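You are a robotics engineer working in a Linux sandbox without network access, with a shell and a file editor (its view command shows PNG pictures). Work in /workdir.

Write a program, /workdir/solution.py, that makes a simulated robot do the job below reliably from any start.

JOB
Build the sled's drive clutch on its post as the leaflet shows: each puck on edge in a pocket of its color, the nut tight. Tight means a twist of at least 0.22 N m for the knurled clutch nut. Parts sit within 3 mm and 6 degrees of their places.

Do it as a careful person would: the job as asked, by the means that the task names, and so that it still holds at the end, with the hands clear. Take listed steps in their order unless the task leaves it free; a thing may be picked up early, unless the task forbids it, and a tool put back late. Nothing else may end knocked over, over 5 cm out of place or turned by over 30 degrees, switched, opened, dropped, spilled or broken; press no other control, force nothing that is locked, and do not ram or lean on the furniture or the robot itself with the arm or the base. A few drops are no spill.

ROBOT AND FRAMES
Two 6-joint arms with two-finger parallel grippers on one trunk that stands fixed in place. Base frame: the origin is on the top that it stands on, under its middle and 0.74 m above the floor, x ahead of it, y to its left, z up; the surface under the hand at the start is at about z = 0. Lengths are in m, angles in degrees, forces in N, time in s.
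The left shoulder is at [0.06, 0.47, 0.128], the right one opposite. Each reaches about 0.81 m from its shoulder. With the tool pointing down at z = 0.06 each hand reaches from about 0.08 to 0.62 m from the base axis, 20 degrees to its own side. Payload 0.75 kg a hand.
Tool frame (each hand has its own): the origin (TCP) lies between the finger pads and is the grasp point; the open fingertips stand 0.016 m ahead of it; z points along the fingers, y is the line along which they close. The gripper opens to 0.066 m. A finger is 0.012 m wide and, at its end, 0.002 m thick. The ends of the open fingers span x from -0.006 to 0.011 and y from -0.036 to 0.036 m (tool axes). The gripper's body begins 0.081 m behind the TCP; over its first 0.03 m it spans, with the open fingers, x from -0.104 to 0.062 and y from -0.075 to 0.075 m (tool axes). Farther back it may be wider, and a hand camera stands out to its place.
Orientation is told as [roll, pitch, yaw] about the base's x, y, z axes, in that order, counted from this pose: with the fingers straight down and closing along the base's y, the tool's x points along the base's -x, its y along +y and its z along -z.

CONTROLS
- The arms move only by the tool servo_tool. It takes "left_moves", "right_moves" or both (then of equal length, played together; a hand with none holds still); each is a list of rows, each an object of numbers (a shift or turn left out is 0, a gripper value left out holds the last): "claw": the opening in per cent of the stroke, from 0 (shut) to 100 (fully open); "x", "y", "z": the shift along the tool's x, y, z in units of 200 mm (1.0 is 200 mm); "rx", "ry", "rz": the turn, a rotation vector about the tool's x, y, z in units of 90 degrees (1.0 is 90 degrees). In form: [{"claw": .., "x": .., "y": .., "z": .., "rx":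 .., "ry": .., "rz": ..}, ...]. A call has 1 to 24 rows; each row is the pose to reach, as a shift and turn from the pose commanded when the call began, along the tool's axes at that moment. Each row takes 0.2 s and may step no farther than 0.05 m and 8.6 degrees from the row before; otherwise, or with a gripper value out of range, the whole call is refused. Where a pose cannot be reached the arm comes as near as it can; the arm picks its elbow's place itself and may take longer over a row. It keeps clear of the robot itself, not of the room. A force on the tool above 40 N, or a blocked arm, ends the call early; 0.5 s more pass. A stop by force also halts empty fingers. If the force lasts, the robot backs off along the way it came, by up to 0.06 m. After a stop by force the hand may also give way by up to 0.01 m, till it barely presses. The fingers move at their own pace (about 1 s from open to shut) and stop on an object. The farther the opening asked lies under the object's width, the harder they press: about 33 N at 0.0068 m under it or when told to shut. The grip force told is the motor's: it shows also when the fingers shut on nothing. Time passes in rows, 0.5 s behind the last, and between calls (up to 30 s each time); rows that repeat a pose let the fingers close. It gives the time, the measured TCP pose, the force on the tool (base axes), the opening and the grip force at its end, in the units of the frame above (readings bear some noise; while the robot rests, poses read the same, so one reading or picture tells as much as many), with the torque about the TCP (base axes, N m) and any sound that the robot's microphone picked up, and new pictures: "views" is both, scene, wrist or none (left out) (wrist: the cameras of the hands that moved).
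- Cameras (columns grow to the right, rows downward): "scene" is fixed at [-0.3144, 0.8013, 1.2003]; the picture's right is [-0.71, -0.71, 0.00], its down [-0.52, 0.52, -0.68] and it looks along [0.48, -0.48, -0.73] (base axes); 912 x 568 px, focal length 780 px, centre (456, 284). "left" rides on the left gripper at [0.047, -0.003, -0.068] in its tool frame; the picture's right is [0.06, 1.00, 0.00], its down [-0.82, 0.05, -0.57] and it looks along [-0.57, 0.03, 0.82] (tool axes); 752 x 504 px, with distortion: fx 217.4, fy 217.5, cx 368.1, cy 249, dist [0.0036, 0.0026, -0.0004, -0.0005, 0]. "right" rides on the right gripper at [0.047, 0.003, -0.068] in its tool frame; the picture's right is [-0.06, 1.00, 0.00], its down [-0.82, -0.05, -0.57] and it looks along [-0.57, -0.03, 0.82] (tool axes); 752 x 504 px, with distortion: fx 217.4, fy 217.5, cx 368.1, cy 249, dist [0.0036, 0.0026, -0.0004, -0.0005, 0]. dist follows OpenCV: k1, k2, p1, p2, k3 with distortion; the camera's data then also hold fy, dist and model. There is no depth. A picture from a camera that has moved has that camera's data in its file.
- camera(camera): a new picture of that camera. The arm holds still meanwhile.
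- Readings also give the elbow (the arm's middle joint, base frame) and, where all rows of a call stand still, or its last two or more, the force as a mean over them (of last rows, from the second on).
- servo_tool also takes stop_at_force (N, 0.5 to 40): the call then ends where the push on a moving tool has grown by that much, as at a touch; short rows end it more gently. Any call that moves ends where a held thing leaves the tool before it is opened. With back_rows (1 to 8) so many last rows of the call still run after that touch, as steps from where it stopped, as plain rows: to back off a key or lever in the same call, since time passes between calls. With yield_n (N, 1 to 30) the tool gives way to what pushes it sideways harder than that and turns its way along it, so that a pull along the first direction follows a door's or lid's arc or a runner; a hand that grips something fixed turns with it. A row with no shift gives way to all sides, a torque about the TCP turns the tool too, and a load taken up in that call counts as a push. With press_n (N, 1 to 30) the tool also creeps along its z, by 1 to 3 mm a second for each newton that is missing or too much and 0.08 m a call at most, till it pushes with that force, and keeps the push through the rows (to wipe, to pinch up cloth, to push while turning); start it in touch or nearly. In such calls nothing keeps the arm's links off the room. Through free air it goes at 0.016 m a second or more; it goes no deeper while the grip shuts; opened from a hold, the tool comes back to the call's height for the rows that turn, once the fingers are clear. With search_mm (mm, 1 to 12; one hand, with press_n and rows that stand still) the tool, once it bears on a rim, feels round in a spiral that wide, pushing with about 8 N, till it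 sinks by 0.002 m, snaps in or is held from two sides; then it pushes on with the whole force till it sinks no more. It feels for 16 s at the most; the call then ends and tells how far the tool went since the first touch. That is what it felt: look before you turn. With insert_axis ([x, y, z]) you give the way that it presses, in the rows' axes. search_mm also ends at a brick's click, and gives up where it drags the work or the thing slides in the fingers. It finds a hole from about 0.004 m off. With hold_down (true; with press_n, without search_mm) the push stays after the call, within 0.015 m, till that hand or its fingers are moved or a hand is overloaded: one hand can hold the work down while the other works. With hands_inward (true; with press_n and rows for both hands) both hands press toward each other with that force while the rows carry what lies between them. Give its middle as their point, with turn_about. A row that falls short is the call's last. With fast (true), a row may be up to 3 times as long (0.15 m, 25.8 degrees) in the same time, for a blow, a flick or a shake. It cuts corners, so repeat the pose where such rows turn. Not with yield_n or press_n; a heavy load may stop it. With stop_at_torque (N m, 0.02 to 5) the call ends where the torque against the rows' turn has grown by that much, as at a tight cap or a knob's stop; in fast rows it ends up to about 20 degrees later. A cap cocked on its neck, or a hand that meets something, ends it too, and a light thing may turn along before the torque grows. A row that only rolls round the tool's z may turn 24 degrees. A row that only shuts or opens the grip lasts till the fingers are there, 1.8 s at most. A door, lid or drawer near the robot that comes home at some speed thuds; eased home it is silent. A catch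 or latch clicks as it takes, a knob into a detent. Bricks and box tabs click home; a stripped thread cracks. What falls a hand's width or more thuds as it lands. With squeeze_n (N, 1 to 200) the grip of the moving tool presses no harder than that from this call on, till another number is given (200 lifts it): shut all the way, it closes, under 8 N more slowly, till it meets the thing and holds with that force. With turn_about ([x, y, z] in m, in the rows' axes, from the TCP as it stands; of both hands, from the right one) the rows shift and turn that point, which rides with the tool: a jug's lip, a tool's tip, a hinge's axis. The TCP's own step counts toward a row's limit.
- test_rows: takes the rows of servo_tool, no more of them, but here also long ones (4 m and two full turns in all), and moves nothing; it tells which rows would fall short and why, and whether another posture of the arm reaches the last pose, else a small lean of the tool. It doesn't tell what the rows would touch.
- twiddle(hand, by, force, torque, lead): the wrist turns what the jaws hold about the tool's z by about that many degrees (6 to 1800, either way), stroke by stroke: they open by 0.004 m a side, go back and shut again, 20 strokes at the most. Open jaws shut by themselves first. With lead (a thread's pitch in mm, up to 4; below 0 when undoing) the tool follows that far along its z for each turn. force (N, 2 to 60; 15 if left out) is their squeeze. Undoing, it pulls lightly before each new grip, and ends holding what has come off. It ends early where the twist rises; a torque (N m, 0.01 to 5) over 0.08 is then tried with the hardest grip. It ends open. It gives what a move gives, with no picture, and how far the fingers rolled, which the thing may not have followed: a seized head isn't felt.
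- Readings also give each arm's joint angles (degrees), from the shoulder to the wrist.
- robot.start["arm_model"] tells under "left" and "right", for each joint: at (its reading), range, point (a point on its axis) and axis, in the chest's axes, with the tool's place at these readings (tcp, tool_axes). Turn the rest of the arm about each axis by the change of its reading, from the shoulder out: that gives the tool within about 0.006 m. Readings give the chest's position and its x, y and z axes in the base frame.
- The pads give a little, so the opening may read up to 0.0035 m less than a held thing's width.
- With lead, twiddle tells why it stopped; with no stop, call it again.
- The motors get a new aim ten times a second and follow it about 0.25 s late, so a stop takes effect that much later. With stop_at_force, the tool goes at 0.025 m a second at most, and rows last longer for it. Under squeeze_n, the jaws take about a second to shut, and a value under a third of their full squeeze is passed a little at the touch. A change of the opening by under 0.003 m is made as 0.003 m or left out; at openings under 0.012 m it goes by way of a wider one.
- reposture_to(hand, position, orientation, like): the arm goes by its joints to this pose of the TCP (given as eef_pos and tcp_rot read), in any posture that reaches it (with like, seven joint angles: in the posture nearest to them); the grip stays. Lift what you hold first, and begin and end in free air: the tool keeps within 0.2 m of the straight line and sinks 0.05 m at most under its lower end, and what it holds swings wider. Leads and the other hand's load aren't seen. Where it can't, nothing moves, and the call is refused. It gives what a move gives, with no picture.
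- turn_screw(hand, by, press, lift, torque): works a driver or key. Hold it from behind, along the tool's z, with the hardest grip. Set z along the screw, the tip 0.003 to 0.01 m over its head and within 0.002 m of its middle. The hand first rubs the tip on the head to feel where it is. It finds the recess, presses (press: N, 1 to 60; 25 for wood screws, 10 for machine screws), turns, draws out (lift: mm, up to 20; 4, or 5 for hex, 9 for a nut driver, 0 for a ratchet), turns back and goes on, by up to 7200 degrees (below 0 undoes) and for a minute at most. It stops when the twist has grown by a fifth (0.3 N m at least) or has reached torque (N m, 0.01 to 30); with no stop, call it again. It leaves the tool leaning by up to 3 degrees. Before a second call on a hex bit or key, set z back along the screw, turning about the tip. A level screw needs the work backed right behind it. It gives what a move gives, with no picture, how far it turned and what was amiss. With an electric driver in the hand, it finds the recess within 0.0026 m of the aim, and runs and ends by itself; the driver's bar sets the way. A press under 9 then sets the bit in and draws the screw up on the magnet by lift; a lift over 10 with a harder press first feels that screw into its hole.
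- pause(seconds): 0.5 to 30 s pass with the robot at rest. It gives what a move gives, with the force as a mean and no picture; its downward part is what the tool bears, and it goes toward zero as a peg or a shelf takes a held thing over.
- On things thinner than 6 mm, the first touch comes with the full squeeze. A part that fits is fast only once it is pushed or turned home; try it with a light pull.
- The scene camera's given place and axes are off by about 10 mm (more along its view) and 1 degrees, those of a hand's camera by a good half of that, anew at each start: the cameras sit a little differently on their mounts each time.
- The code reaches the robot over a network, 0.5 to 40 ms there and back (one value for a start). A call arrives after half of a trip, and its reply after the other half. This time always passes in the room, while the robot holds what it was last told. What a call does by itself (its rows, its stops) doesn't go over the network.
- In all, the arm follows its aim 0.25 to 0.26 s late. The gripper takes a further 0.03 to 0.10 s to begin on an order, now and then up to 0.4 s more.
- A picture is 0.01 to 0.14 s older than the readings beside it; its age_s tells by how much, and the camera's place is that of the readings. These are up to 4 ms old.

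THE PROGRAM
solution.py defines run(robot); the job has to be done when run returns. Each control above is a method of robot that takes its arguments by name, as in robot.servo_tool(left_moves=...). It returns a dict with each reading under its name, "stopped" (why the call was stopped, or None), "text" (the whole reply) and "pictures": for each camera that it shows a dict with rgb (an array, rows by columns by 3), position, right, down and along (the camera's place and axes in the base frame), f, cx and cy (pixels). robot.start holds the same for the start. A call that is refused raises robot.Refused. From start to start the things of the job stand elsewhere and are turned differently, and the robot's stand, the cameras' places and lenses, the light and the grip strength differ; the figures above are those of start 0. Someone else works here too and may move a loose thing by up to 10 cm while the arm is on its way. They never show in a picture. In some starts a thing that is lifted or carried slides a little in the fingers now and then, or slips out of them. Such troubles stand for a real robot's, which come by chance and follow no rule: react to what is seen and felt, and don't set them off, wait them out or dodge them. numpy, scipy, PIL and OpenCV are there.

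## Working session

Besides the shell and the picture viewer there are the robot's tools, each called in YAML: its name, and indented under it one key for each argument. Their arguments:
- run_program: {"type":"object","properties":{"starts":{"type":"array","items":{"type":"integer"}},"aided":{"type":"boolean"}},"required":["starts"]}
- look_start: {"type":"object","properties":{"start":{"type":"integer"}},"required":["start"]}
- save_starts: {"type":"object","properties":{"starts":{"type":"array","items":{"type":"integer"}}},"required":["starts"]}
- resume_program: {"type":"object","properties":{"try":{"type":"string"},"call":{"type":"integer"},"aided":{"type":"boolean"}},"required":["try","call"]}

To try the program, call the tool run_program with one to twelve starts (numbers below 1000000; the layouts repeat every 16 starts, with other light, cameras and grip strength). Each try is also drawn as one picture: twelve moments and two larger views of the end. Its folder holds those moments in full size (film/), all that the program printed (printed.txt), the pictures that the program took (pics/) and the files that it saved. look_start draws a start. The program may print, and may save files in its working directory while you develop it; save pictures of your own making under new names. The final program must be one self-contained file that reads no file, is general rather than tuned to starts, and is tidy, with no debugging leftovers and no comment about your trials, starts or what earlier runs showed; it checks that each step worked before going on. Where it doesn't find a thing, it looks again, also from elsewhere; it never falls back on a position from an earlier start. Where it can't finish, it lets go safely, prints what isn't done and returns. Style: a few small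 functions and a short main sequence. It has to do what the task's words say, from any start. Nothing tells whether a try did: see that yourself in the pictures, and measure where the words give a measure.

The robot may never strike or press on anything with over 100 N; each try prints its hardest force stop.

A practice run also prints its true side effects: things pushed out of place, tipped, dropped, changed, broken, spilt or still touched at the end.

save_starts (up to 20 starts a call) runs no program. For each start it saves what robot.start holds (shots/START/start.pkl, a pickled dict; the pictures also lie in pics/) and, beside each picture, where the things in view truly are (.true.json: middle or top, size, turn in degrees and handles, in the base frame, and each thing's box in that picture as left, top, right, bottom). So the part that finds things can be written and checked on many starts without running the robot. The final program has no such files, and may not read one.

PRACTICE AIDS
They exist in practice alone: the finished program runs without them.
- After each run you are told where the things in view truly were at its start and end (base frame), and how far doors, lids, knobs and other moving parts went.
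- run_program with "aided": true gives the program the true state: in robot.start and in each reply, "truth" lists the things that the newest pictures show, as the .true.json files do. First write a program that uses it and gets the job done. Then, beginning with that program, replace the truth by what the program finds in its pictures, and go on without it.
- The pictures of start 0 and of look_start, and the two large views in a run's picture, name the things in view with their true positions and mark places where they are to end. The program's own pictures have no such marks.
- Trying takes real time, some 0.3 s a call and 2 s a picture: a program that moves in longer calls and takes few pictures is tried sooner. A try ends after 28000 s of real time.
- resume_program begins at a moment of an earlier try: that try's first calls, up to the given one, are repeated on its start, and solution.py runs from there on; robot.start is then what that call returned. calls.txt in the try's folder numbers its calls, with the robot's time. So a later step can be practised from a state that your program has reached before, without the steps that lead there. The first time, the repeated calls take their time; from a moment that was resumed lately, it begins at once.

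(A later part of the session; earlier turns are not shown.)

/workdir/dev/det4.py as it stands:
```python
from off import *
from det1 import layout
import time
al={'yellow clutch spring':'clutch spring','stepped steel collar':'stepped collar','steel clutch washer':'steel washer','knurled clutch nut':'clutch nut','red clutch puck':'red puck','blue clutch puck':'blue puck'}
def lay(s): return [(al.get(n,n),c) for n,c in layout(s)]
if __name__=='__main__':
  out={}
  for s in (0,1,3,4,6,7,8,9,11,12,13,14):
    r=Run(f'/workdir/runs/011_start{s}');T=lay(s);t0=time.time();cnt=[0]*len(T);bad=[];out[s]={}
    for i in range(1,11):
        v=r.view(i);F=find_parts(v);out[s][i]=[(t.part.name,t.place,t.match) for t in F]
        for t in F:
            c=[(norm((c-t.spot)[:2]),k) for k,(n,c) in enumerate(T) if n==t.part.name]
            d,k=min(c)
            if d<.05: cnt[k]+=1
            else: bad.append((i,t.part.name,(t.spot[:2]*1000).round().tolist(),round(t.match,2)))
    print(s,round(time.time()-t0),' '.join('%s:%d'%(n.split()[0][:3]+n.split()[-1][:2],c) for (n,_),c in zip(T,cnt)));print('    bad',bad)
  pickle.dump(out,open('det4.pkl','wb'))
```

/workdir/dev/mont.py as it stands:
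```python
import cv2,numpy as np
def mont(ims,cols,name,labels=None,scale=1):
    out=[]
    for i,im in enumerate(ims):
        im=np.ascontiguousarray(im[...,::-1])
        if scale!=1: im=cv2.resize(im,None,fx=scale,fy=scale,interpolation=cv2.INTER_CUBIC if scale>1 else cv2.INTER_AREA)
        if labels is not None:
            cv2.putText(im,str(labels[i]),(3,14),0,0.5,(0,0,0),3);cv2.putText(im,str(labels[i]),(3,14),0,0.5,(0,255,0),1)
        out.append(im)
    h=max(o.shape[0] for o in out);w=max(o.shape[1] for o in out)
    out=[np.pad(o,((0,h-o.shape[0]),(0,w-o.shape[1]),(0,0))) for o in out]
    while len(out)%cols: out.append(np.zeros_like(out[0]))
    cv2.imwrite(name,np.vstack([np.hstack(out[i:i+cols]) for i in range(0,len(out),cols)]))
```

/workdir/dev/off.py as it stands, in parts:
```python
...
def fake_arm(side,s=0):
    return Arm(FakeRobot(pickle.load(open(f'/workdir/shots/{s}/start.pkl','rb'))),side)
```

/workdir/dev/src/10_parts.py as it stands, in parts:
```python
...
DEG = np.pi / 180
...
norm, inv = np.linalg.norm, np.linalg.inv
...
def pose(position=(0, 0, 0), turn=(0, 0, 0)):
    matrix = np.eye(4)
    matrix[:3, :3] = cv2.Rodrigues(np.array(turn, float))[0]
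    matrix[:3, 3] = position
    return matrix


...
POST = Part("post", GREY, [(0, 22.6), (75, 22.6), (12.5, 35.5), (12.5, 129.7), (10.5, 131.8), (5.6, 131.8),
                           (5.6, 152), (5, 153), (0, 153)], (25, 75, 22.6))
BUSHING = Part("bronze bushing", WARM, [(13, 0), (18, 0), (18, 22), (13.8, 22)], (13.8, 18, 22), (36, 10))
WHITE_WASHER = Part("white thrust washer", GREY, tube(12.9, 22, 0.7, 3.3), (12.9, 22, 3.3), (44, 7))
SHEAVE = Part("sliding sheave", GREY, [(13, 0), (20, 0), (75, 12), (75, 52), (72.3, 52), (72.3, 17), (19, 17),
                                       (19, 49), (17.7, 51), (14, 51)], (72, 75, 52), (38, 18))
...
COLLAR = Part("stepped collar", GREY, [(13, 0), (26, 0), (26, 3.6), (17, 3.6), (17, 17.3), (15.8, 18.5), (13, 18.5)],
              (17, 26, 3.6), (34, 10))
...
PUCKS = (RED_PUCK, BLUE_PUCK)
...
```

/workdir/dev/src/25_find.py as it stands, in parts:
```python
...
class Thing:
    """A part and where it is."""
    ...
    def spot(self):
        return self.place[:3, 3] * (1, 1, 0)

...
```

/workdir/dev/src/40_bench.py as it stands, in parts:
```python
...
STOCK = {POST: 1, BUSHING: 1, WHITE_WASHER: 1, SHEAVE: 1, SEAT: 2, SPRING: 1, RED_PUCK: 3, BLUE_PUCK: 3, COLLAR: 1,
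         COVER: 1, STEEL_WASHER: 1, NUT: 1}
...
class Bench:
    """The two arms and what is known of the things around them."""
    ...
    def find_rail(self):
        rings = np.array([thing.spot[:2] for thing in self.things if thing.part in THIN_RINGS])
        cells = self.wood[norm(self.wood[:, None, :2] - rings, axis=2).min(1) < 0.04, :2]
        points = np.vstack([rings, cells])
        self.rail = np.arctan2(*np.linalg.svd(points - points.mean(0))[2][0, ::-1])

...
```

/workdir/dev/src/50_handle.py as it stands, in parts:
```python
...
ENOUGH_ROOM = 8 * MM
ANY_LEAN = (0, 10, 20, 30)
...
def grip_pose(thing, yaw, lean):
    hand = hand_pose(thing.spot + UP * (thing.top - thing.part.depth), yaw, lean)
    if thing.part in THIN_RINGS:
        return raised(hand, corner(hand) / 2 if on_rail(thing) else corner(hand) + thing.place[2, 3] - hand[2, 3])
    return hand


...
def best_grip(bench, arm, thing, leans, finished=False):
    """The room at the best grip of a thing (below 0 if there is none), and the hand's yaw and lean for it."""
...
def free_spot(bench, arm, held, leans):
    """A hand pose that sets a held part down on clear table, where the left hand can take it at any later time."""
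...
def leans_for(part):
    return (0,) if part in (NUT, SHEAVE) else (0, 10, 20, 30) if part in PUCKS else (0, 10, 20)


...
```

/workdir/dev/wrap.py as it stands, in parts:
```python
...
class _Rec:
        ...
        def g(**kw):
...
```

```bash
cd /workdir; cat dev/src/60_build.py
```

```text
# ---------------------------------------------------------------- building

class Step:
    """A ring's way down the post: the rim that it must pass, where it comes to rest, and how low the fingertips may go."""

    def __init__(self, part, rim, seat, lowest=0):
        self.part, self.rim, self.seat, self.lowest = part, rim * MM, seat * MM, lowest * MM


UNDER_THE_PUCKS = [Step(BUSHING, 132, 36, 63), Step(WHITE_WASHER, 132, 58, 63), Step(SHEAVE, 132, 62),
                   Step(SEAT, 113, 80, 93), Step(SPRING, 113, 84, 93), Step(SEAT, 113, 108)]
OVER_THE_PUCKS = [Step(COLLAR, 132, 112.5), Step(COVER, 132, 116), Step(STEEL_WASHER, 153, 132, 133)]
LAST_STEP = Step(NUT, 153, 136)
SHEAVE_SEAT = UNDER_THE_PUCKS[2].seat
OVER_POST, OVER_NUT = 0.16, 0.175
WRIST_END = 160 * DEG
TIGHT, TIGHT_ENOUGH = 0.36, 0.29      # N m as read at the wrist, whose own friction takes up to 0.05 of it


def find_pockets(bench, view, covers):
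    """Turns the post's frame so that the sheave's red pockets lie on its x axis and at 120 and 240 degrees."""
    degrees = np.arange(360)
    ring = carry(bench.post.place, circle(0.0635, SHEAVE_SEAT + POCKET[1, 2], degrees * DEG))
    kind = view.colours(ring)[0]
    seen = (kind >= 0) & ~hidden(view, ring, covers)
    pattern = 1.0 * ((degrees + 11) % 120 < 23) - ((degrees + 71) % 120 < 23)
    turns = np.arange(-60, 60)
    misfit = [np.sum(abs(np.roll(pattern, turn) - (kind == RED) + (kind == BLUE))[seen]) for turn in turns]
    bench.post.place = bench.post.place @ about(2, np.median(turns[misfit < np.min(misfit) + 3]) * DEG)


def sight_stack(bench, view, height, doubt, held=None):
    """Measures where the post's axis is at this height, and how the sheave's pockets are turned."""
    parts = [thing.part for thing in bench.mounted]
    pieces = [(POST.outline, np.eye(4))]
    pieces += [(thing.part.outline, thing.place) for thing in bench.mounted if thing.part not in (SEAT, SPRING) + PUCKS]
    if SHEAVE in parts:
        sheave = bench.mounted[parts.index(SHEAVE)].place
        pieces += [(lambda eye: box_outline(POCKET, eye), sheave @ about(2, 60 * DEG * k)) for k in range(6)]
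    covers = bench.stack + ([(held.part, view.hand @ held.place)] if held else [])
    if SHEAVE in parts and COVER not in parts and doubt > 2 * MM:
        find_pockets(bench, view, covers)
    guess, outline = bench.post.place, joined(pieces)
    step = max(0.7 * MM, doubt / 12)
    start = best_shift(view, outline, guess, grid((doubt, step), (doubt, step), (doubt / 2, 3 * step)), covers)[0]
    place, match = fit(view, outline, guess, [doubt] * 3 + [doubt * 2] * 2 + [3 * DEG], covers=covers, start=start,
                       pivot=UP * height)
    LOG("stack", view, place, match, height)
    if match < 0.3:
        raise Mishap("the post doesn't show clearly")
    bench.post.place = pose(carry(place, UP * height) - UP * height) @ about(2, np.arctan2(place[1, 0], place[0, 0]))
    return Thing(POST, place)


def study_post(bench):
    """Looks at the post from all sides, to correct the left arm's readings where they matter most."""
    arm = bench.left
    for turn, lean, back in ((0, 20, 0.01), (-130, 0, 0.02), (-60, 15, 0.01), (60, 15, 0.01), (130, 0, 0.02), (0, 0, 0)):
        yaw = arm.bearing(bench.post.spot) + turn * DEG
        hand = hand_pose(bench.post.spot + circle(-back, 0.172, yaw), yaw, lean * DEG)
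        if arm.reaches(hand):
            bench.travel(arm, hand, FULL_OPENING)
            view = arm.look()
            arm.note(view, sight_stack(bench, view, 0.12, 0.02), 0, POST)
            arm.calibrate()
            bench.post.place = pose(carry(arm.hand @ inv(view.hand), bench.post.place[:3, 3] + UP * 0.12) - UP * 0.12)


def carry_to_rim(bench, held, step):
    """Brings a held ring onto the post's axis, just over the rim; gives the hand's pose for any height there."""
    arm, yaw = bench.left, bench.left.bearing(bench.post.spot)

    def at(height, beyond=0.0):
        return hand_for(held, bench.post.place[:3, 3] + circle(beyond, height, yaw), yaw)

    def sight(doubt):
        view = arm.look()
        check_hold(arm, view, held)
        if held.part.radius < 0.05:
            sight_stack(bench, view, step.rim, doubt, held)
        LOG("sighted", bench, view, held, step)

    bench.travel(arm, at(OVER_POST + 0.01, 0.03))
    arm.move(at(OVER_POST, 0.03), step=4 * MM)
    sight(5 * MM)
    arm.move(at(OVER_POST), at(OVER_POST - 3 * MM), step=8 * MM)
    arm.move(at(step.rim + 4 * MM), step=5 * MM)
    sight(1.5 * MM)
    arm.settle(at(step.rim + 4 * MM), 0.7 * MM)
    LOG("settled", bench, arm, held, step)
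    return at


def thread(bench, held, step):
    """Lowers a held ring down the post and lets go of it."""
    arm, at = bench.left, carry_to_rim(bench, held, step)
    lowest = max(step.seat - 3 * MM, step.lowest - at(0)[2, 3] + bench.post.place[2, 3])
    arm.move(at(max(lowest, step.rim - 0.009)), step=1.5 * MM, touching=True)
    view = arm.look()
    LOG("through", bench, view, held, step)
    check_hold(arm, view, Thing(held.part, held.place))
    arm.move(at(lowest), step=4 * MM, touching=True)
    LOG("low", bench, arm, held, lowest)
    if arm.hand[2, 3] > at(max(lowest, step.seat) + 6 * MM)[2, 3]:
        raise Mishap(f"the {held.part.name} doesn't go down")
    let_go(arm, held.part, 0.012, OVER_POST + 0.01 - arm.hand[2, 3])


def view_from_above(bench):
    arm = bench.left
    bench.travel(arm, hand_pose(bench.post.spot + UP * 0.172, arm.bearing(bench.post.spot)), FULL_OPENING)
    return arm.look()


def is_seated(bench, step):
    """Looks whether a ring lies level on its seat, and if so counts it as mounted."""
    view = view_from_above(bench)
    bench.mounted.append(Thing(step.part, pose(UP * step.seat)))
    sight_stack(bench, view, 0.12, 5 * MM)
    seat = bench.post.place @ pose(UP * step.seat)
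    place, match = fit(view, step.part.outline, seat, [2 * MM] * 3 + [3 * DEG] * 3, covers=bench.stack[:-1])
    LOG("seated", view, step, inv(seat) @ place, match)
    if match < 0.25 or norm((inv(seat) @ place)[:3, 3]) > 3.5 * MM or angle_between(place[:3, 2], UP) > 9 * DEG:
        bench.mounted.pop()
        return False
    return True


def mount(bench, step):
    thread(bench, fetch(bench, step.part), step)
    if not is_seated(bench, step):
        raise Trouble(f"the {step.part.name} isn't seated")


def pocket_pose(pocket):
    """Where a puck belongs in a pocket, in the post's frame."""
    return pose(UP * SHEAVE_SEAT) @ about(2, 60 * DEG * pocket) @ pose(PUCK_SEAT) @ about(0, np.pi / 2)


def set_puck(bench, pocket):
    arm, part = bench.left, PUCKS[pocket % 2]
    held = fetch(bench, part)

    def at(height):
        place = bench.post.place @ pocket_pose(pocket)
        inward = np.arctan2(-place[1, 0], -place[0, 0])
        facing_in = hand_for(held, place[:3, 3] + UP * height, inward)
        return facing_in if arm.reaches(facing_in) else hand_for(held, place[:3, 3] + UP * height, inward + np.pi)

    bench.travel(arm, at(0.07))
    for height, doubt in ((0.055, 6 * MM), (0.016, 1.5 * MM)):
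        arm.move(at(height), step=5 * MM)
        view = arm.look()
        if height > 0.03:
            check_hold(arm, view, held)
        sight_stack(bench, view, 0.09, doubt, held)
        LOG("puck", bench, view, held, pocket)
    arm.settle(at(0.016), 0.7 * MM)
    arm.move(at(-3 * MM), step=2 * MM, touching=True)
    LOG("puck down", bench, arm, held, pocket)
    if arm.hand[2, 3] > at(5 * MM)[2, 3]:
        raise Mishap(f"the {part.name} doesn't go into its pocket")
    let_go(arm, part, 8 * MM, 0.06)
    view = arm.look()
    sight_stack(bench, view, 0.09, 3 * MM)
    seat = bench.post.place @ pocket_pose(pocket)
    place, match = fit(view, part.outline, seat, [3 * MM] * 3 + [4 * DEG] * 3, covers=bench.stack)
    LOG("seated", view, Step(part, 0, 0), inv(seat) @ place, match)
    outward, upward, across = (inv(seat) @ place)[:3, 3] / MM
    if match < 0.25 or abs(outward) > 5 or upward > 5 or abs(across) > 3:
        raise Trouble(f"the {part.name} isn't in its pocket")
    bench.mounted.append(Thing(part, pocket_pose(pocket)))


def grip_nut(bench, height):
    """Winds the open hand back over the nut and takes it anew, with the wrist's axis on the post's."""
    arm = bench.left
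    yaw = arm.bearing(bench.post.spot) + WRIST_END
    hand = hand_pose(bench.post.place[:3, 3] + UP * height, yaw) @ pose((TIPS[0, 3], 0, 0))
    arm.move(raised(hand, OVER_NUT - height))
    arm.move(hand, step=5 * MM)
    arm.settle(hand, 1.2 * MM)
    arm.set_jaws(0)
    if not holds(arm, NUT):
        raise Mishap("the nut isn't between the fingers")


def turn_nut(arm):
    """One stroke, till the nut is tight, the fingers slip or the wrist is at its end; gives the twist reached."""
    start, twists, best = (arm.hand @ inv(TIPS))[:2, 3], [0.0], 0.0
    while arm.command[5] < WRIST_END - 5 * DEG and best < TIGHT:
        stride = (30 if max(twists[-4:]) < 0.13 else 5) * DEG
        arm.roll_by(min(stride, WRIST_END - arm.command[5]))
        twists.append(arm.reply["left_wrist_torque"][2])
        best = max(best, np.mean(twists[-2:]))
        if norm((arm.hand @ inv(TIPS))[:2, 3] - start) > 3 * MM:
            break
    LOG("stroke", arm, twists, start)
    return best


def screw_on_nut(bench, step):
    arm = bench.left
    held = fetch(bench, NUT)
    LOG("checkpoint", bench, "nut", held)
    at = carry_to_rim(bench, held, step)
    LOG("checkpoint", bench, "nut over", held)
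    arm.move(at(step.rim - 7 * MM), step=1.5 * MM, touching=True)
    LOG("low", bench, arm, held, step.rim)
    let_go(arm, NUT, 0.02, OVER_NUT - arm.hand[2, 3])
    tighten(bench, step)


def tighten(bench, step):
    arm, twists = bench.left, []
    for stroke in range(14):
        grip_nut(bench, max(0.140, 0.151 - 2 * MM * stroke))
        twists.append(turn_nut(arm))
        let_go(arm, NUT, 0.02, OVER_NUT - arm.hand[2, 3])
        if twists[-1] >= TIGHT or sum(twist > TIGHT_ENOUGH for twist in twists) == 3:
            break
    if max(twists) < TIGHT_ENOUGH or not is_seated(bench, step):
        raise Trouble("the nut isn't down and tight")


# ---------------------------------------------------------------- the job

JOB = ([(mount, step) for step in UNDER_THE_PUCKS] + [(set_puck, pocket) for pocket in range(6)]
       + [(mount, step) for step in OVER_THE_PUCKS] + [(screw_on_nut, LAST_STEP)])


def free_hands(bench):
    """After a mishap: lifts the hands and sets down what they still hold; tells where a part may have been lost."""
    arm = bench.busy
    spot = arm.hand[:3, 3] * (1, 1, 0)
    arm.reset()
    arm.move(arm.within_reach(raised(arm.hand, max(0.0, CARRY_HEIGHT - arm.hand[2, 3]))), step=8 * MM)
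    if arm.held and arm.opening > 2 * MM:
        set_aside(bench, arm, arm.held)
    arm.held = None
    return spot


def persist(bench, action, *details):
    """Does one step of the job; after a mishap it gets all parts back onto the table and begins the step again."""
    for attempt in range(6):
        try:
            if attempt:
                spot = free_hands(bench)
                for part in STOCK:
                    bench.look_for(part, spot)
            return action(bench, *details)
        except (Mishap, bench.left.robot.Refused) as mishap:
            print(f"Mishap: {mishap}")
            LOG("MISHAP", mishap)
    raise Trouble("a step went wrong again and again")


def run(robot):
    bench = Bench(robot)
    bench.survey()
    study_post(bench)
    persist(bench, clear_around_post)
    build(bench)


def build(bench):
    for action, what in JOB[len(bench.mounted):]:
        LOG("checkpoint", bench, len(bench.mounted))
        persist(bench, action, what)
    bench.park(bench.left)
```

```bash
cd /workdir; cat dev/off.py dev/sub.py dev/resume.py dev/ctx.sh dev/ev.py dev/det8.py; ls /tmp/*.pkl; cat dev/t8.py
```

```text
"""offline helpers: load the source and a run's views"""
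import glob,pickle,os,sys
sys.path.insert(0,'/workdir/dev')
from mont import mont
for _f in sorted(glob.glob('/workdir/dev/src/*.py')): exec(compile(open(_f).read(),_f,'exec'))
LOG=lambda *a:None
np.set_printoptions(precision=2,suppress=True,linewidth=200)
class Run:
    def __init__(s,n):
        s.dir=glob.glob('/workdir/runs/%03d_*'%n)[0] if isinstance(n,int) else n
        d=pickle.load(open(s.dir+'/log.pkl','rb'));s.log=d['log'];s.views=d['views'];s.start=d['start'];s.d=d
        s.files=[f for f in sorted(glob.glob(s.dir+'/pics/*.png'),key=lambda f:int(os.path.basename(f).split('_')[0])) if not os.path.basename(f).startswith('000')]
        s.pics=[p for l in s.log for p in l[2].get('pictures',{}).values()]
        s.files=s.files[-len(s.pics):]
        s.greys={};s.by={v['index']:v for v in s.views}
    def pic(s,i): return dict(s.pics[i-1],rgb=cv2.imread(s.files[i-1])[...,::-1].copy())
    def grey(s,side):
        if side not in s.greys: s.greys[side]=np.median([s.pic(v['index'])['rgb'][:200] for v in [v for v in s.views if v['side']==side][:5]],(0,1,2))
        return s.greys[side]
    def view(s,i):
        r=s.by[i];v=View(s.pic(i),r['camera'],r['hand'],r['opening'],r['grey'] if 'grey' in r else s.grey(r['side']));v.mask_fingers();v.joints=r['joints'];v.truth=r['truth'];v.side=r['side'];v.rgb=s.pic(i)['rgb'];v.index=i
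        return v
def overlay(v,items,sc=3,pad=10,gamma=.7,box=None):
    """items: (outline, place[, covers])"""
    U=[v.project(carry(it[1],visible_edges(v,*it)[0])) for it in items]
    im=cv2.resize((255*(v.rgb/255)**gamma).astype(np.uint8),None,fx=sc,fy=sc,interpolation=cv2.INTER_CUBIC)
    for k,uv in enumerate(U):
        for p in (uv+.5)*sc-.5: cv2.circle(im,(int(round(p[0])),int(round(p[1]))),1,[(0,255,0),(255,0,255),(0,255,255)][k%3],-1)
    if box is None:
        u=np.vstack(U) if U and sum(map(len,U)) else np.array([[200,100],[550,300]]);box=[max(0,u[:,0].min()-pad),max(0,u[:,1].min()-pad),u[:,0].max()+pad,u[:,1].max()+pad]
    return im[int(box[1]*sc):int(box[3]*sc),int(box[0]*sc):int(box[2]*sc)]
class FakeRobot:
    def __init__(s,start): s.start=start
    def reposture_to(s,**k): return s.start
def fake_arm(side,s=0):
    return Arm(FakeRobot(pickle.load(open(f'/workdir/shots/{s}/start.pkl','rb'))),side)
import os
S='/workdir/dev/src/'
P,V,F,A,N,H,B=[S+n for n in '10_parts.py 20_view.py 25_find.py 30_arm.py 40_bench.py 50_handle.py 60_build.py'.split()]
W='/workdir/dev/wrap.py'
def sub(f,a,b,n=1):
    s=open(f).read(); assert a in s,(f,a); open(f,'w').write(s.replace(a,b,n))
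"""resume.py RUNDIR CHECKPOINT [exp.py]: builds solution.py to go on from a checkpoint; prints the call number"""
import sys,pickle,zlib,base64,glob,py_compile
d=pickle.load(open(f'/workdir/runs/{sys.argv[1]}/log.pkl','rb'));key=int(sys.argv[2]) if sys.argv[2].isdigit() else sys.argv[2]
n,b=d['check'][key]
src=''.join(open(f).read() for f in sorted(glob.glob('/workdir/dev/src/*.py')))
src+='\nSTATE=%r\nBASE=%d\n'%(base64.b64encode(zlib.compress(b)).decode(),n)
src+=open(sys.argv[3]).read() if len(sys.argv)>3 else 'def resume(bench, name, *rest): build(bench)\n'
open('/workdir/solution.py','w').write(src+open('/workdir/dev/wrap.py').read());py_compile.compile('/workdir/solution.py',doraise=True)
print('call',n,list(d['check']))
#!/bin/bash
# ctx.sh RUNDIR [before] [after]: the log around each mishap and at the end
grep -v '^    \|^  File\|changed by as much' /workdir/runs/$1/dev.txt | grep -B${2:-4} -A${3:-3} 'MISHAP\|Traceback' | cut -c1-190
"""ev.py RUNDIR idx... : overlays of the logged fits"""
from off import *
def show(r,idx,out='/workdir/v/ev.png',cols=3,sc=3,pad=25,tags=None):
    P={p.name:p for p in RINGS+PUCKS};ims=[]
    for i in idx:
        v=r.view(i);items=[(P[n].outline,pl) for tag,j,n,pl in r.d['events'] if j==i and (tags is None or tag in tags)]
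        im=overlay(v,items,sc=sc,pad=pad).copy();cv2.putText(im,str(i),(5,20),0,.7,(255,255,0),2);ims.append(im)
    mont(ims,cols,out)
if __name__=='__main__':
    tags=os.environ.get('TAGS');show(Run('/workdir/runs/'+sys.argv[1]),[int(a) for a in sys.argv[2:]],tags=tags and tags.split(','),cols=int(os.environ.get('COLS',3)),pad=int(os.environ.get('PAD',25)),sc=int(os.environ.get('SC',3)))
from off import *
from det5 import arms_of
from det4 import lay
import time
def bench_of(s):
    r=Run(f'/workdir/runs/011_start{s}');b=Bench.__new__(Bench);A=arms_of(r)
    b.left,b.right=A[0][0],A[1][0];b.things=[];b.mounted=[];b.fixtures=np.array(ROBOT_PARTS)
    for a,_ in A: a.find_mount=lambda p:None
    return b,dict(A)
if __name__=='__main__':
  for s in (0,1,3,4,6,7,8,9,11,12,13,14)[int(sys.argv[1])::2]:
    b,shots=bench_of(s);t0=time.time();b.take_stock(shots);T=lay(s);o=[]
    for n,c in T:
        d,m=min([(norm((c-t.spot)[:2]),t.match) for t in b.things if t.part.name==n]+[(9,0)])
        o.append('%s:%d/%.1f'%(n.split()[0][:3]+n.split()[-1][:2],d*1000,m)+'!!!!'*int(d>.025))
    print(s,round(time.time()-t0),'front %.2f'%b.front,len(b.fixtures),' '.join(o),flush=True)
    pickle.dump(dict(fixtures=b.fixtures,wood=b.wood,front=b.front,things=[(t.part.name,t.place,t.match) for t in b.things],err=[b.left.error,b.right.error]),open(f'/tmp/bench{s}.pkl','wb'))
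/tmp/bench0.pkl
/tmp/bench1.pkl
/tmp/bench11.pkl
/tmp/bench12.pkl
/tmp/bench13.pkl
/tmp/bench14.pkl
/tmp/bench3.pkl
/tmp/bench4.pkl
/tmp/bench6.pkl
/tmp/bench7.pkl
/tmp/bench8.pkl
/tmp/bench9.pkl
/tmp/err0.pkl
/tmp/err1.pkl
/tmp/err11.pkl
/tmp/err12.pkl
/tmp/err13.pkl
/tmp/err14.pkl
/tmp/err3.pkl
/tmp/err4.pkl
/tmp/err6.pkl
/tmp/err7.pkl
/tmp/err8.pkl
/tmp/err9.pkl
import json,glob
for s in range(16):
    d=json.load(open(f'../shots/{s}/pics/000_scene.true.json'))
    d=d if isinstance(d,list) else d.get('things',d)
    sh={'bronze bushing':'bu','white thrust washer':'ww','sliding sheave':'SH','black spring seat':'se','yellow clutch spring':'sp','stepped steel collar':'co','clutch cover':'CV','steel clutch washer':'sw','knurled clutch nut':'nu'}
    P=sorted([t for t in d if 'puck' in t['name']],key=lambda t:-t['centre'][1])
    print(s,'post(%d,%d)'%(P[0]['centre'][0]*1000+45,P[0]['centre'][1]*1000+135),''.join(t['name'][0] for t in P),' '.join('%s(%d,%d)'%(sh.get(t['name'],t['name']),t['centre'][0]*1000,t['centre'][1]*1000) for t in d if 'puck' not in t['name']))
```

View /workdir/start0/pics/000_scene.png

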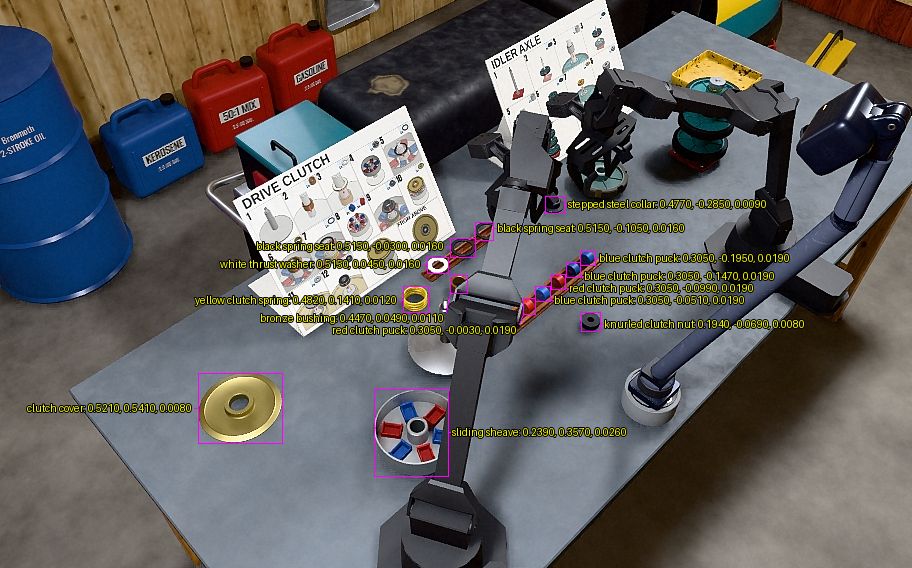

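```bash
cd /workdir/dev; cat > pl1.py <<'EOF'
from off import *
from det4 import lay
import time
LOG=lambda *a:None
P={p.name:p for p in STOCK}
def bench_true(s):
    b=Bench.__new__(Bench);b.left,b.right=fake_arm('left'),fake_arm('right');b.mounted=[]
    d=pickle.load(open(f'/tmp/bench{s}.pkl','rb'));b.fixtures=d['fixtures'];b.wood=d['wood'];b.front=d['front']
    b.things=[Thing(P[n],pl,m) for n,pl,m in d['things']];b.left.error,b.right.error=d['err']
    if s==12: b.things.append(Thing(COLLAR,pose((.678,-.33,0))))
    b.find_rail()
    return b
if __name__=='__main__':
  for s in (0,1,3,4,6,7,8,9,11,12,13,14)[int(sys.argv[1])::2]:
    b=bench_true(s);t0=time.time();o=[]
    for t in sorted(b.things,key=lambda t:(list(STOCK).index(t.part),-t.spot[1])):
        if t.part is POST: continue
        fin=t.part not in (BUSHING,WHITE_WASHER,SHEAVE);g=best_grip(b,b.left,t,leans_for(t.part),fin)
        txt='%s:L%d,%d,%d'%(t.part.name.split()[0][:2]+t.part.name.split()[-1][:2],g[0]*1000,g[1]/DEG,g[2]/DEG)
        if g[0]<ENOUGH_ROOM:
            arm=max((b.left,b.right),key=lambda a:min(.012,best_grip(b,a,t,ANY_LEAN,fin)[0]));g=best_grip(b,arm,t,ANY_LEAN,fin)
            txt=txt.split(':')[0]+':>%s%d,%d,%d'%(arm.side[0],g[0]*1000,g[1]/DEG,g[2]/DEG)
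            if g[0]<ENOUGH_ROOM: txt+='!!!'
            else:
                held=Thing(t.part,inv(grip_pose(t,g[1],g[2]))@t.place)
                try: h=free_spot(b,arm,held,(0,10,20) if t.part in PUCKS else (0,));txt+='@%d,%d'%tuple(h[:2,3]*1000)
                except Trouble: txt+='@NONE'
        o.append(txt)
    print(s,round(time.time()-t0),'rail %d'%(b.rail/DEG),' '.join(o),flush=True)
EOF
(python3 pl1.py 0 > /tmp/a0 2>&1 &  python3 pl1.py 1 > /tmp/a1 2>&1; wait); cat /tmp/a0 /tmp/a1; python3 t8.py
```

```text
0 6 rail 87 brbu:L28,-47,10 whwa:>l15,-62,29@404,335 slsh:L50,-31,0 blse:>l18,-47,29@405,335 blse:>r20,48,10@120,5 clsp:>l7,-57,0!!! repu:L10,0,29 repu:L17,0,0 repu:L18,-1,29 blpu:L17,0,10 blpu:>r16,-1,0@104,5 blpu:>r16,-1,0@104,5 stco:>r23,23,0@120,4 clco:L50,9,0 stwa:>r32,62,0@119,5 clnu:L48,-76,0
3 4 rail 89 brbu:L19,-52,0 whwa:L17,-62,20 slsh:L50,-16,0 blse:>l23,-47,29@195,125 blse:>r24,48,10@119,5 clsp:L19,-132,20 repu:L12,0,29 repu:L17,-1,0 repu:L13,-1,29 blpu:L21,3,10 blpu:>r17,1,0@104,5 blpu:>r21,-2,0@104,5 stco:>r37,26,0@120,5 clco:L50,7,0 stwa:>r34,63,0@119,5 clnu:>r39,39,0@119,5
6 4 rail -91 brbu:L45,-53,0 whwa:L12,-58,20 slsh:L50,35,0 blse:>l14,-52,29@404,334 blse:>l20,-46,29@404,334 clsp:L20,39,0 repu:L9,-1,29 repu:L14,-1,0 repu:L19,-3,29 blpu:L15,1,0 blpu:>r19,-2,0@104,5 blpu:>r19,-1,0@104,5 stco:L16,-116,20 clco:L50,13,0 stwa:>r33,58,0@119,4 clnu:>r29,45,0@119,5
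8 2 rail -89 brbu:L37,-67,0 whwa:>l20,-62,29@404,605 slsh:L50,-3,0 blse:>l26,-47,29@405,605 blse:>r19,48,10@120,-9 clsp:L22,-30,20 repu:L11,0,29 repu:L16,0,0 repu:>r14,2,0@104,5 blpu:L14,-1,20 blpu:>r17,-2,0@104,5 blpu:>r17,-2,0@104,5 stco:L19,-100,0 clco:L50,10,0 stwa:>r36,62,0@119,-9 clnu:L34,-78,0
11 3 rail -90 brbu:L23,-59,0 whwa:L10,-63,20 slsh:L50,-52,0 blse:L14,-57,20 blse:>r29,70,0@105,-40 clsp:L14,-133,10 repu:L19,90,10 repu:L17,0,0 repu:>r20,1,0@119,-24 blpu:L20,-1,29 blpu:>r15,0,0@119,-24 blpu:>r12,0,0@119,-24 stco:L14,-10,10 clco:L50,5,0 stwa:>r31,63,0@105,-39 clnu:>r48,39,0@104,-24
13 6 rail 89 brbu:L26,-80,0 whwa:>r20,61,29@119,-10 slsh:L50,-69,0 blse:>r19,54,10@119,-24 blse:>r34,76,0@105,-40 clsp:>r19,112,29@120,-24 repu:L12,0,29 repu:>r17,-1,0@104,-9 repu:>r16,-1,0@104,-9 blpu:>r17,-1,0@104,-9 blpu:>r16,0,0@104,-9 blpu:>r19,0,0@104,-9 stco:>r44,10,0@105,-40 clco:L50,-21,0 stwa:>r32,59,0@105,-24 clnu:>r32,37,0@104,-25
1 5 rail 92 brbu:L35,-79,0 whwa:>r-4,65,0!!! slsh:L50,-46,0 blse:>r18,60,20@120,5 blse:>r22,83,0@120,5 clsp:L20,-72,20 repu:L9,-2,29 repu:L18,-1,29 repu:>r17,0,0@104,5 blpu:>r11,-1,0@104,-9 blpu:>r17,0,0@104,5 blpu:>r30,0,0@104,5 stco:>r37,66,0@120,5 clco:L50,-6,0 stwa:>r30,64,0@119,5 clnu:>r18,90,29@105,4
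4 4 rail -89 brbu:L26,-53,0 whwa:L9,-59,20 slsh:L50,-10,0 blse:>l25,-53,29@419,545 blse:>r24,68,0@105,-39 clsp:L19,36,0 repu:L10,0,29 repu:L16,0,0 repu:>r18,0,0@104,5 blpu:L18,-1,29 blpu:>r18,0,0@104,5 blpu:>r19,0,0@104,5 stco:L25,-80,0 clco:L50,1,0 stwa:>r36,60,0@120,-9 clnu:>r50,63,0@119,-9
7 3 rail -92 brbu:L25,-58,0 whwa:L17,-62,20 slsh:L50,22,0 blse:L31,-48,20 blse:>l23,-51,29@420,379 clsp:L26,-20,0 repu:L12,0,29 repu:L16,0,0 repu:L15,0,0 blpu:L16,0,0 blpu:L16,0,29 blpu:>r21,-1,0@104,5 stco:>r44,46,0@120,4 clco:L50,13,0 stwa:>r27,69,0@119,5 clnu:L27,-61,0
9 4 rail 89 brbu:L20,-107,0 whwa:>r19,68,0@104,-55 slsh:L50,-79,0 blse:>l20,-57,29@344,230 blse:>r33,46,0@105,-55 clsp:L14,4,20 repu:L10,0,29 repu:L18,-1,29 repu:>r15,-2,0@105,-39 blpu:>r18,-2,0@105,-39 blpu:>r15,0,0@105,-39 blpu:>r18,0,0@105,-39 stco:>r50,31,0@104,-39 clco:L50,0,0 stwa:>r35,57,0@104,-55 clnu:>r40,25,0@104,-39
12 6 rail -91 brbu:L18,-80,0 whwa:>r13,61,29@104,-25 slsh:L50,-42,0 blse:>r21,46,20@104,-39 blse:>r25,79,0@105,-40 clsp:L15,53,0 repu:L12,2,29 repu:L14,0,29 repu:>r15,-1,0@104,5 blpu:>r15,-1,0@104,5 blpu:>r18,0,0@104,5 blpu:>r17,0,0@104,5 stco:>r23,-47,29@105,-40 clco:L50,0,0 stwa:>r23,62,0@105,-24 clnu:>r23,77,20@104,4
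14 3 rail 91 brbu:L34,-64,0 whwa:L12,-63,20 slsh:L50,5,0 blse:>l26,-48,29@135,110 blse:>r23,58,10@119,35 clsp:L18,-101,20 repu:L11,0,29 repu:L16,0,0 repu:>r13,2,0@104,5 blpu:L19,0,20 blpu:>r18,0,0@104,5 blpu:>r19,0,0@104,5 stco:L21,-94,0 clco:L45,0,0 stwa:>r25,62,0@120,20 clnu:>l20,9,29@149,109
0 post(350,180) rrbrbb bu(447,49) ww(515,45) SH(239,357) se(515,-30) se(515,-105) sp(482,141) co(477,-285) CV(521,541) sw(515,-175) nu(194,-69)
1 post(300,80) rrbrbb bu(141,101) ww(465,-55) SH(205,331) se(465,-130) se(463,-206) sp(378,195) co(159,-233) CV(553,423) sw(466,-280) nu(326,-17)
2 post(300,130) rrbrbb bu(150,157) ww(465,-5) SH(327,397) se(465,-80) se(465,-155) sp(173,45) co(381,-52) CV(532,518) sw(464,-236) nu(165,-70)
3 post(350,180) rrbrbb bu(242,234) ww(515,45) SH(286,399) se(515,-30) se(515,-105) sp(477,192) co(456,-275) CV(602,528) sw(515,-175) nu(294,-286)
4 post(300,130) rrbrbb bu(219,249) ww(465,-5) SH(337,415) se(462,-77) se(460,-147) sp(414,232) co(121,74) CV(565,482) sw(465,-225) nu(147,-278)
5 post(300,230) rrbrbb bu(155,193) ww(465,95) SH(358,525) se(465,20) se(462,-58) sp(439,226) co(152,98) CV(560,556) sw(465,-125) nu(263,-219)
6 post(250,180) rrbrbb bu(332,82) ww(415,45) SH(236,598) se(416,-23) se(415,-105) sp(280,330) co(371,222) CV(465,565) sw(415,-175) nu(282,-235)
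7 post(300,230) rrbrbb bu(318,37) ww(465,95) SH(243,555) se(465,20) se(468,-56) sp(236,400) co(264,-236) CV(451,571) sw(465,-125) nu(330,-38)
8 post(350,180) rrbrbb bu(201,129) ww(514,55) SH(356,458) se(515,-30) se(515,-105) sp(240,247) co(420,37) CV(536,567) sw(515,-175) nu(137,70)
9 post(250,80) rrbrbb bu(151,24) ww(415,-55) SH(96,246) se(416,-123) se(415,-205) sp(143,113) co(505,-194) CV(346,467) sw(415,-275) nu(276,-361)
10 post(300,180) rrbrbb bu(198,333) ww(465,45) SH(305,494) se(465,-30) se(465,-105) sp(267,343) co(164,236) CV(535,545) sw(465,-175) nu(439,327)
11 post(250,130) rrbrbb bu(314,55) ww(415,-5) SH(198,291) se(419,-71) se(415,-155) sp(392,163) co(132,52) CV(373,503) sw(415,-225) nu(317,-250)
12 post(350,80) rrbrbb bu(398,180) ww(515,-55) SH(243,301) se(515,-130) se(515,-205) sp(500,143) co(678,-330) CV(584,466) sw(515,-275) nu(445,-35)
13 post(300,30) rrbrbb bu(126,75) ww(464,-104) SH(133,273) se(465,-180) se(465,-255) sp(404,-18) co(326,-418) CV(434,327) sw(465,-325) nu(383,-219)
14 post(350,180) rrbrbb bu(201,181) ww(514,53) SH(290,498) se(510,-28) se(515,-105) sp(370,287) co(487,284) CV(532,471) sw(515,-175) nu(276,111)
15 post(350,180) rrbrbb bu(402,93) ww(515,45) SH(256,430) se(515,-30) se(515,-105) sp(511,160) co(391,-5) CV(595,542) sw(515,-175) nu(223,-13)
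```

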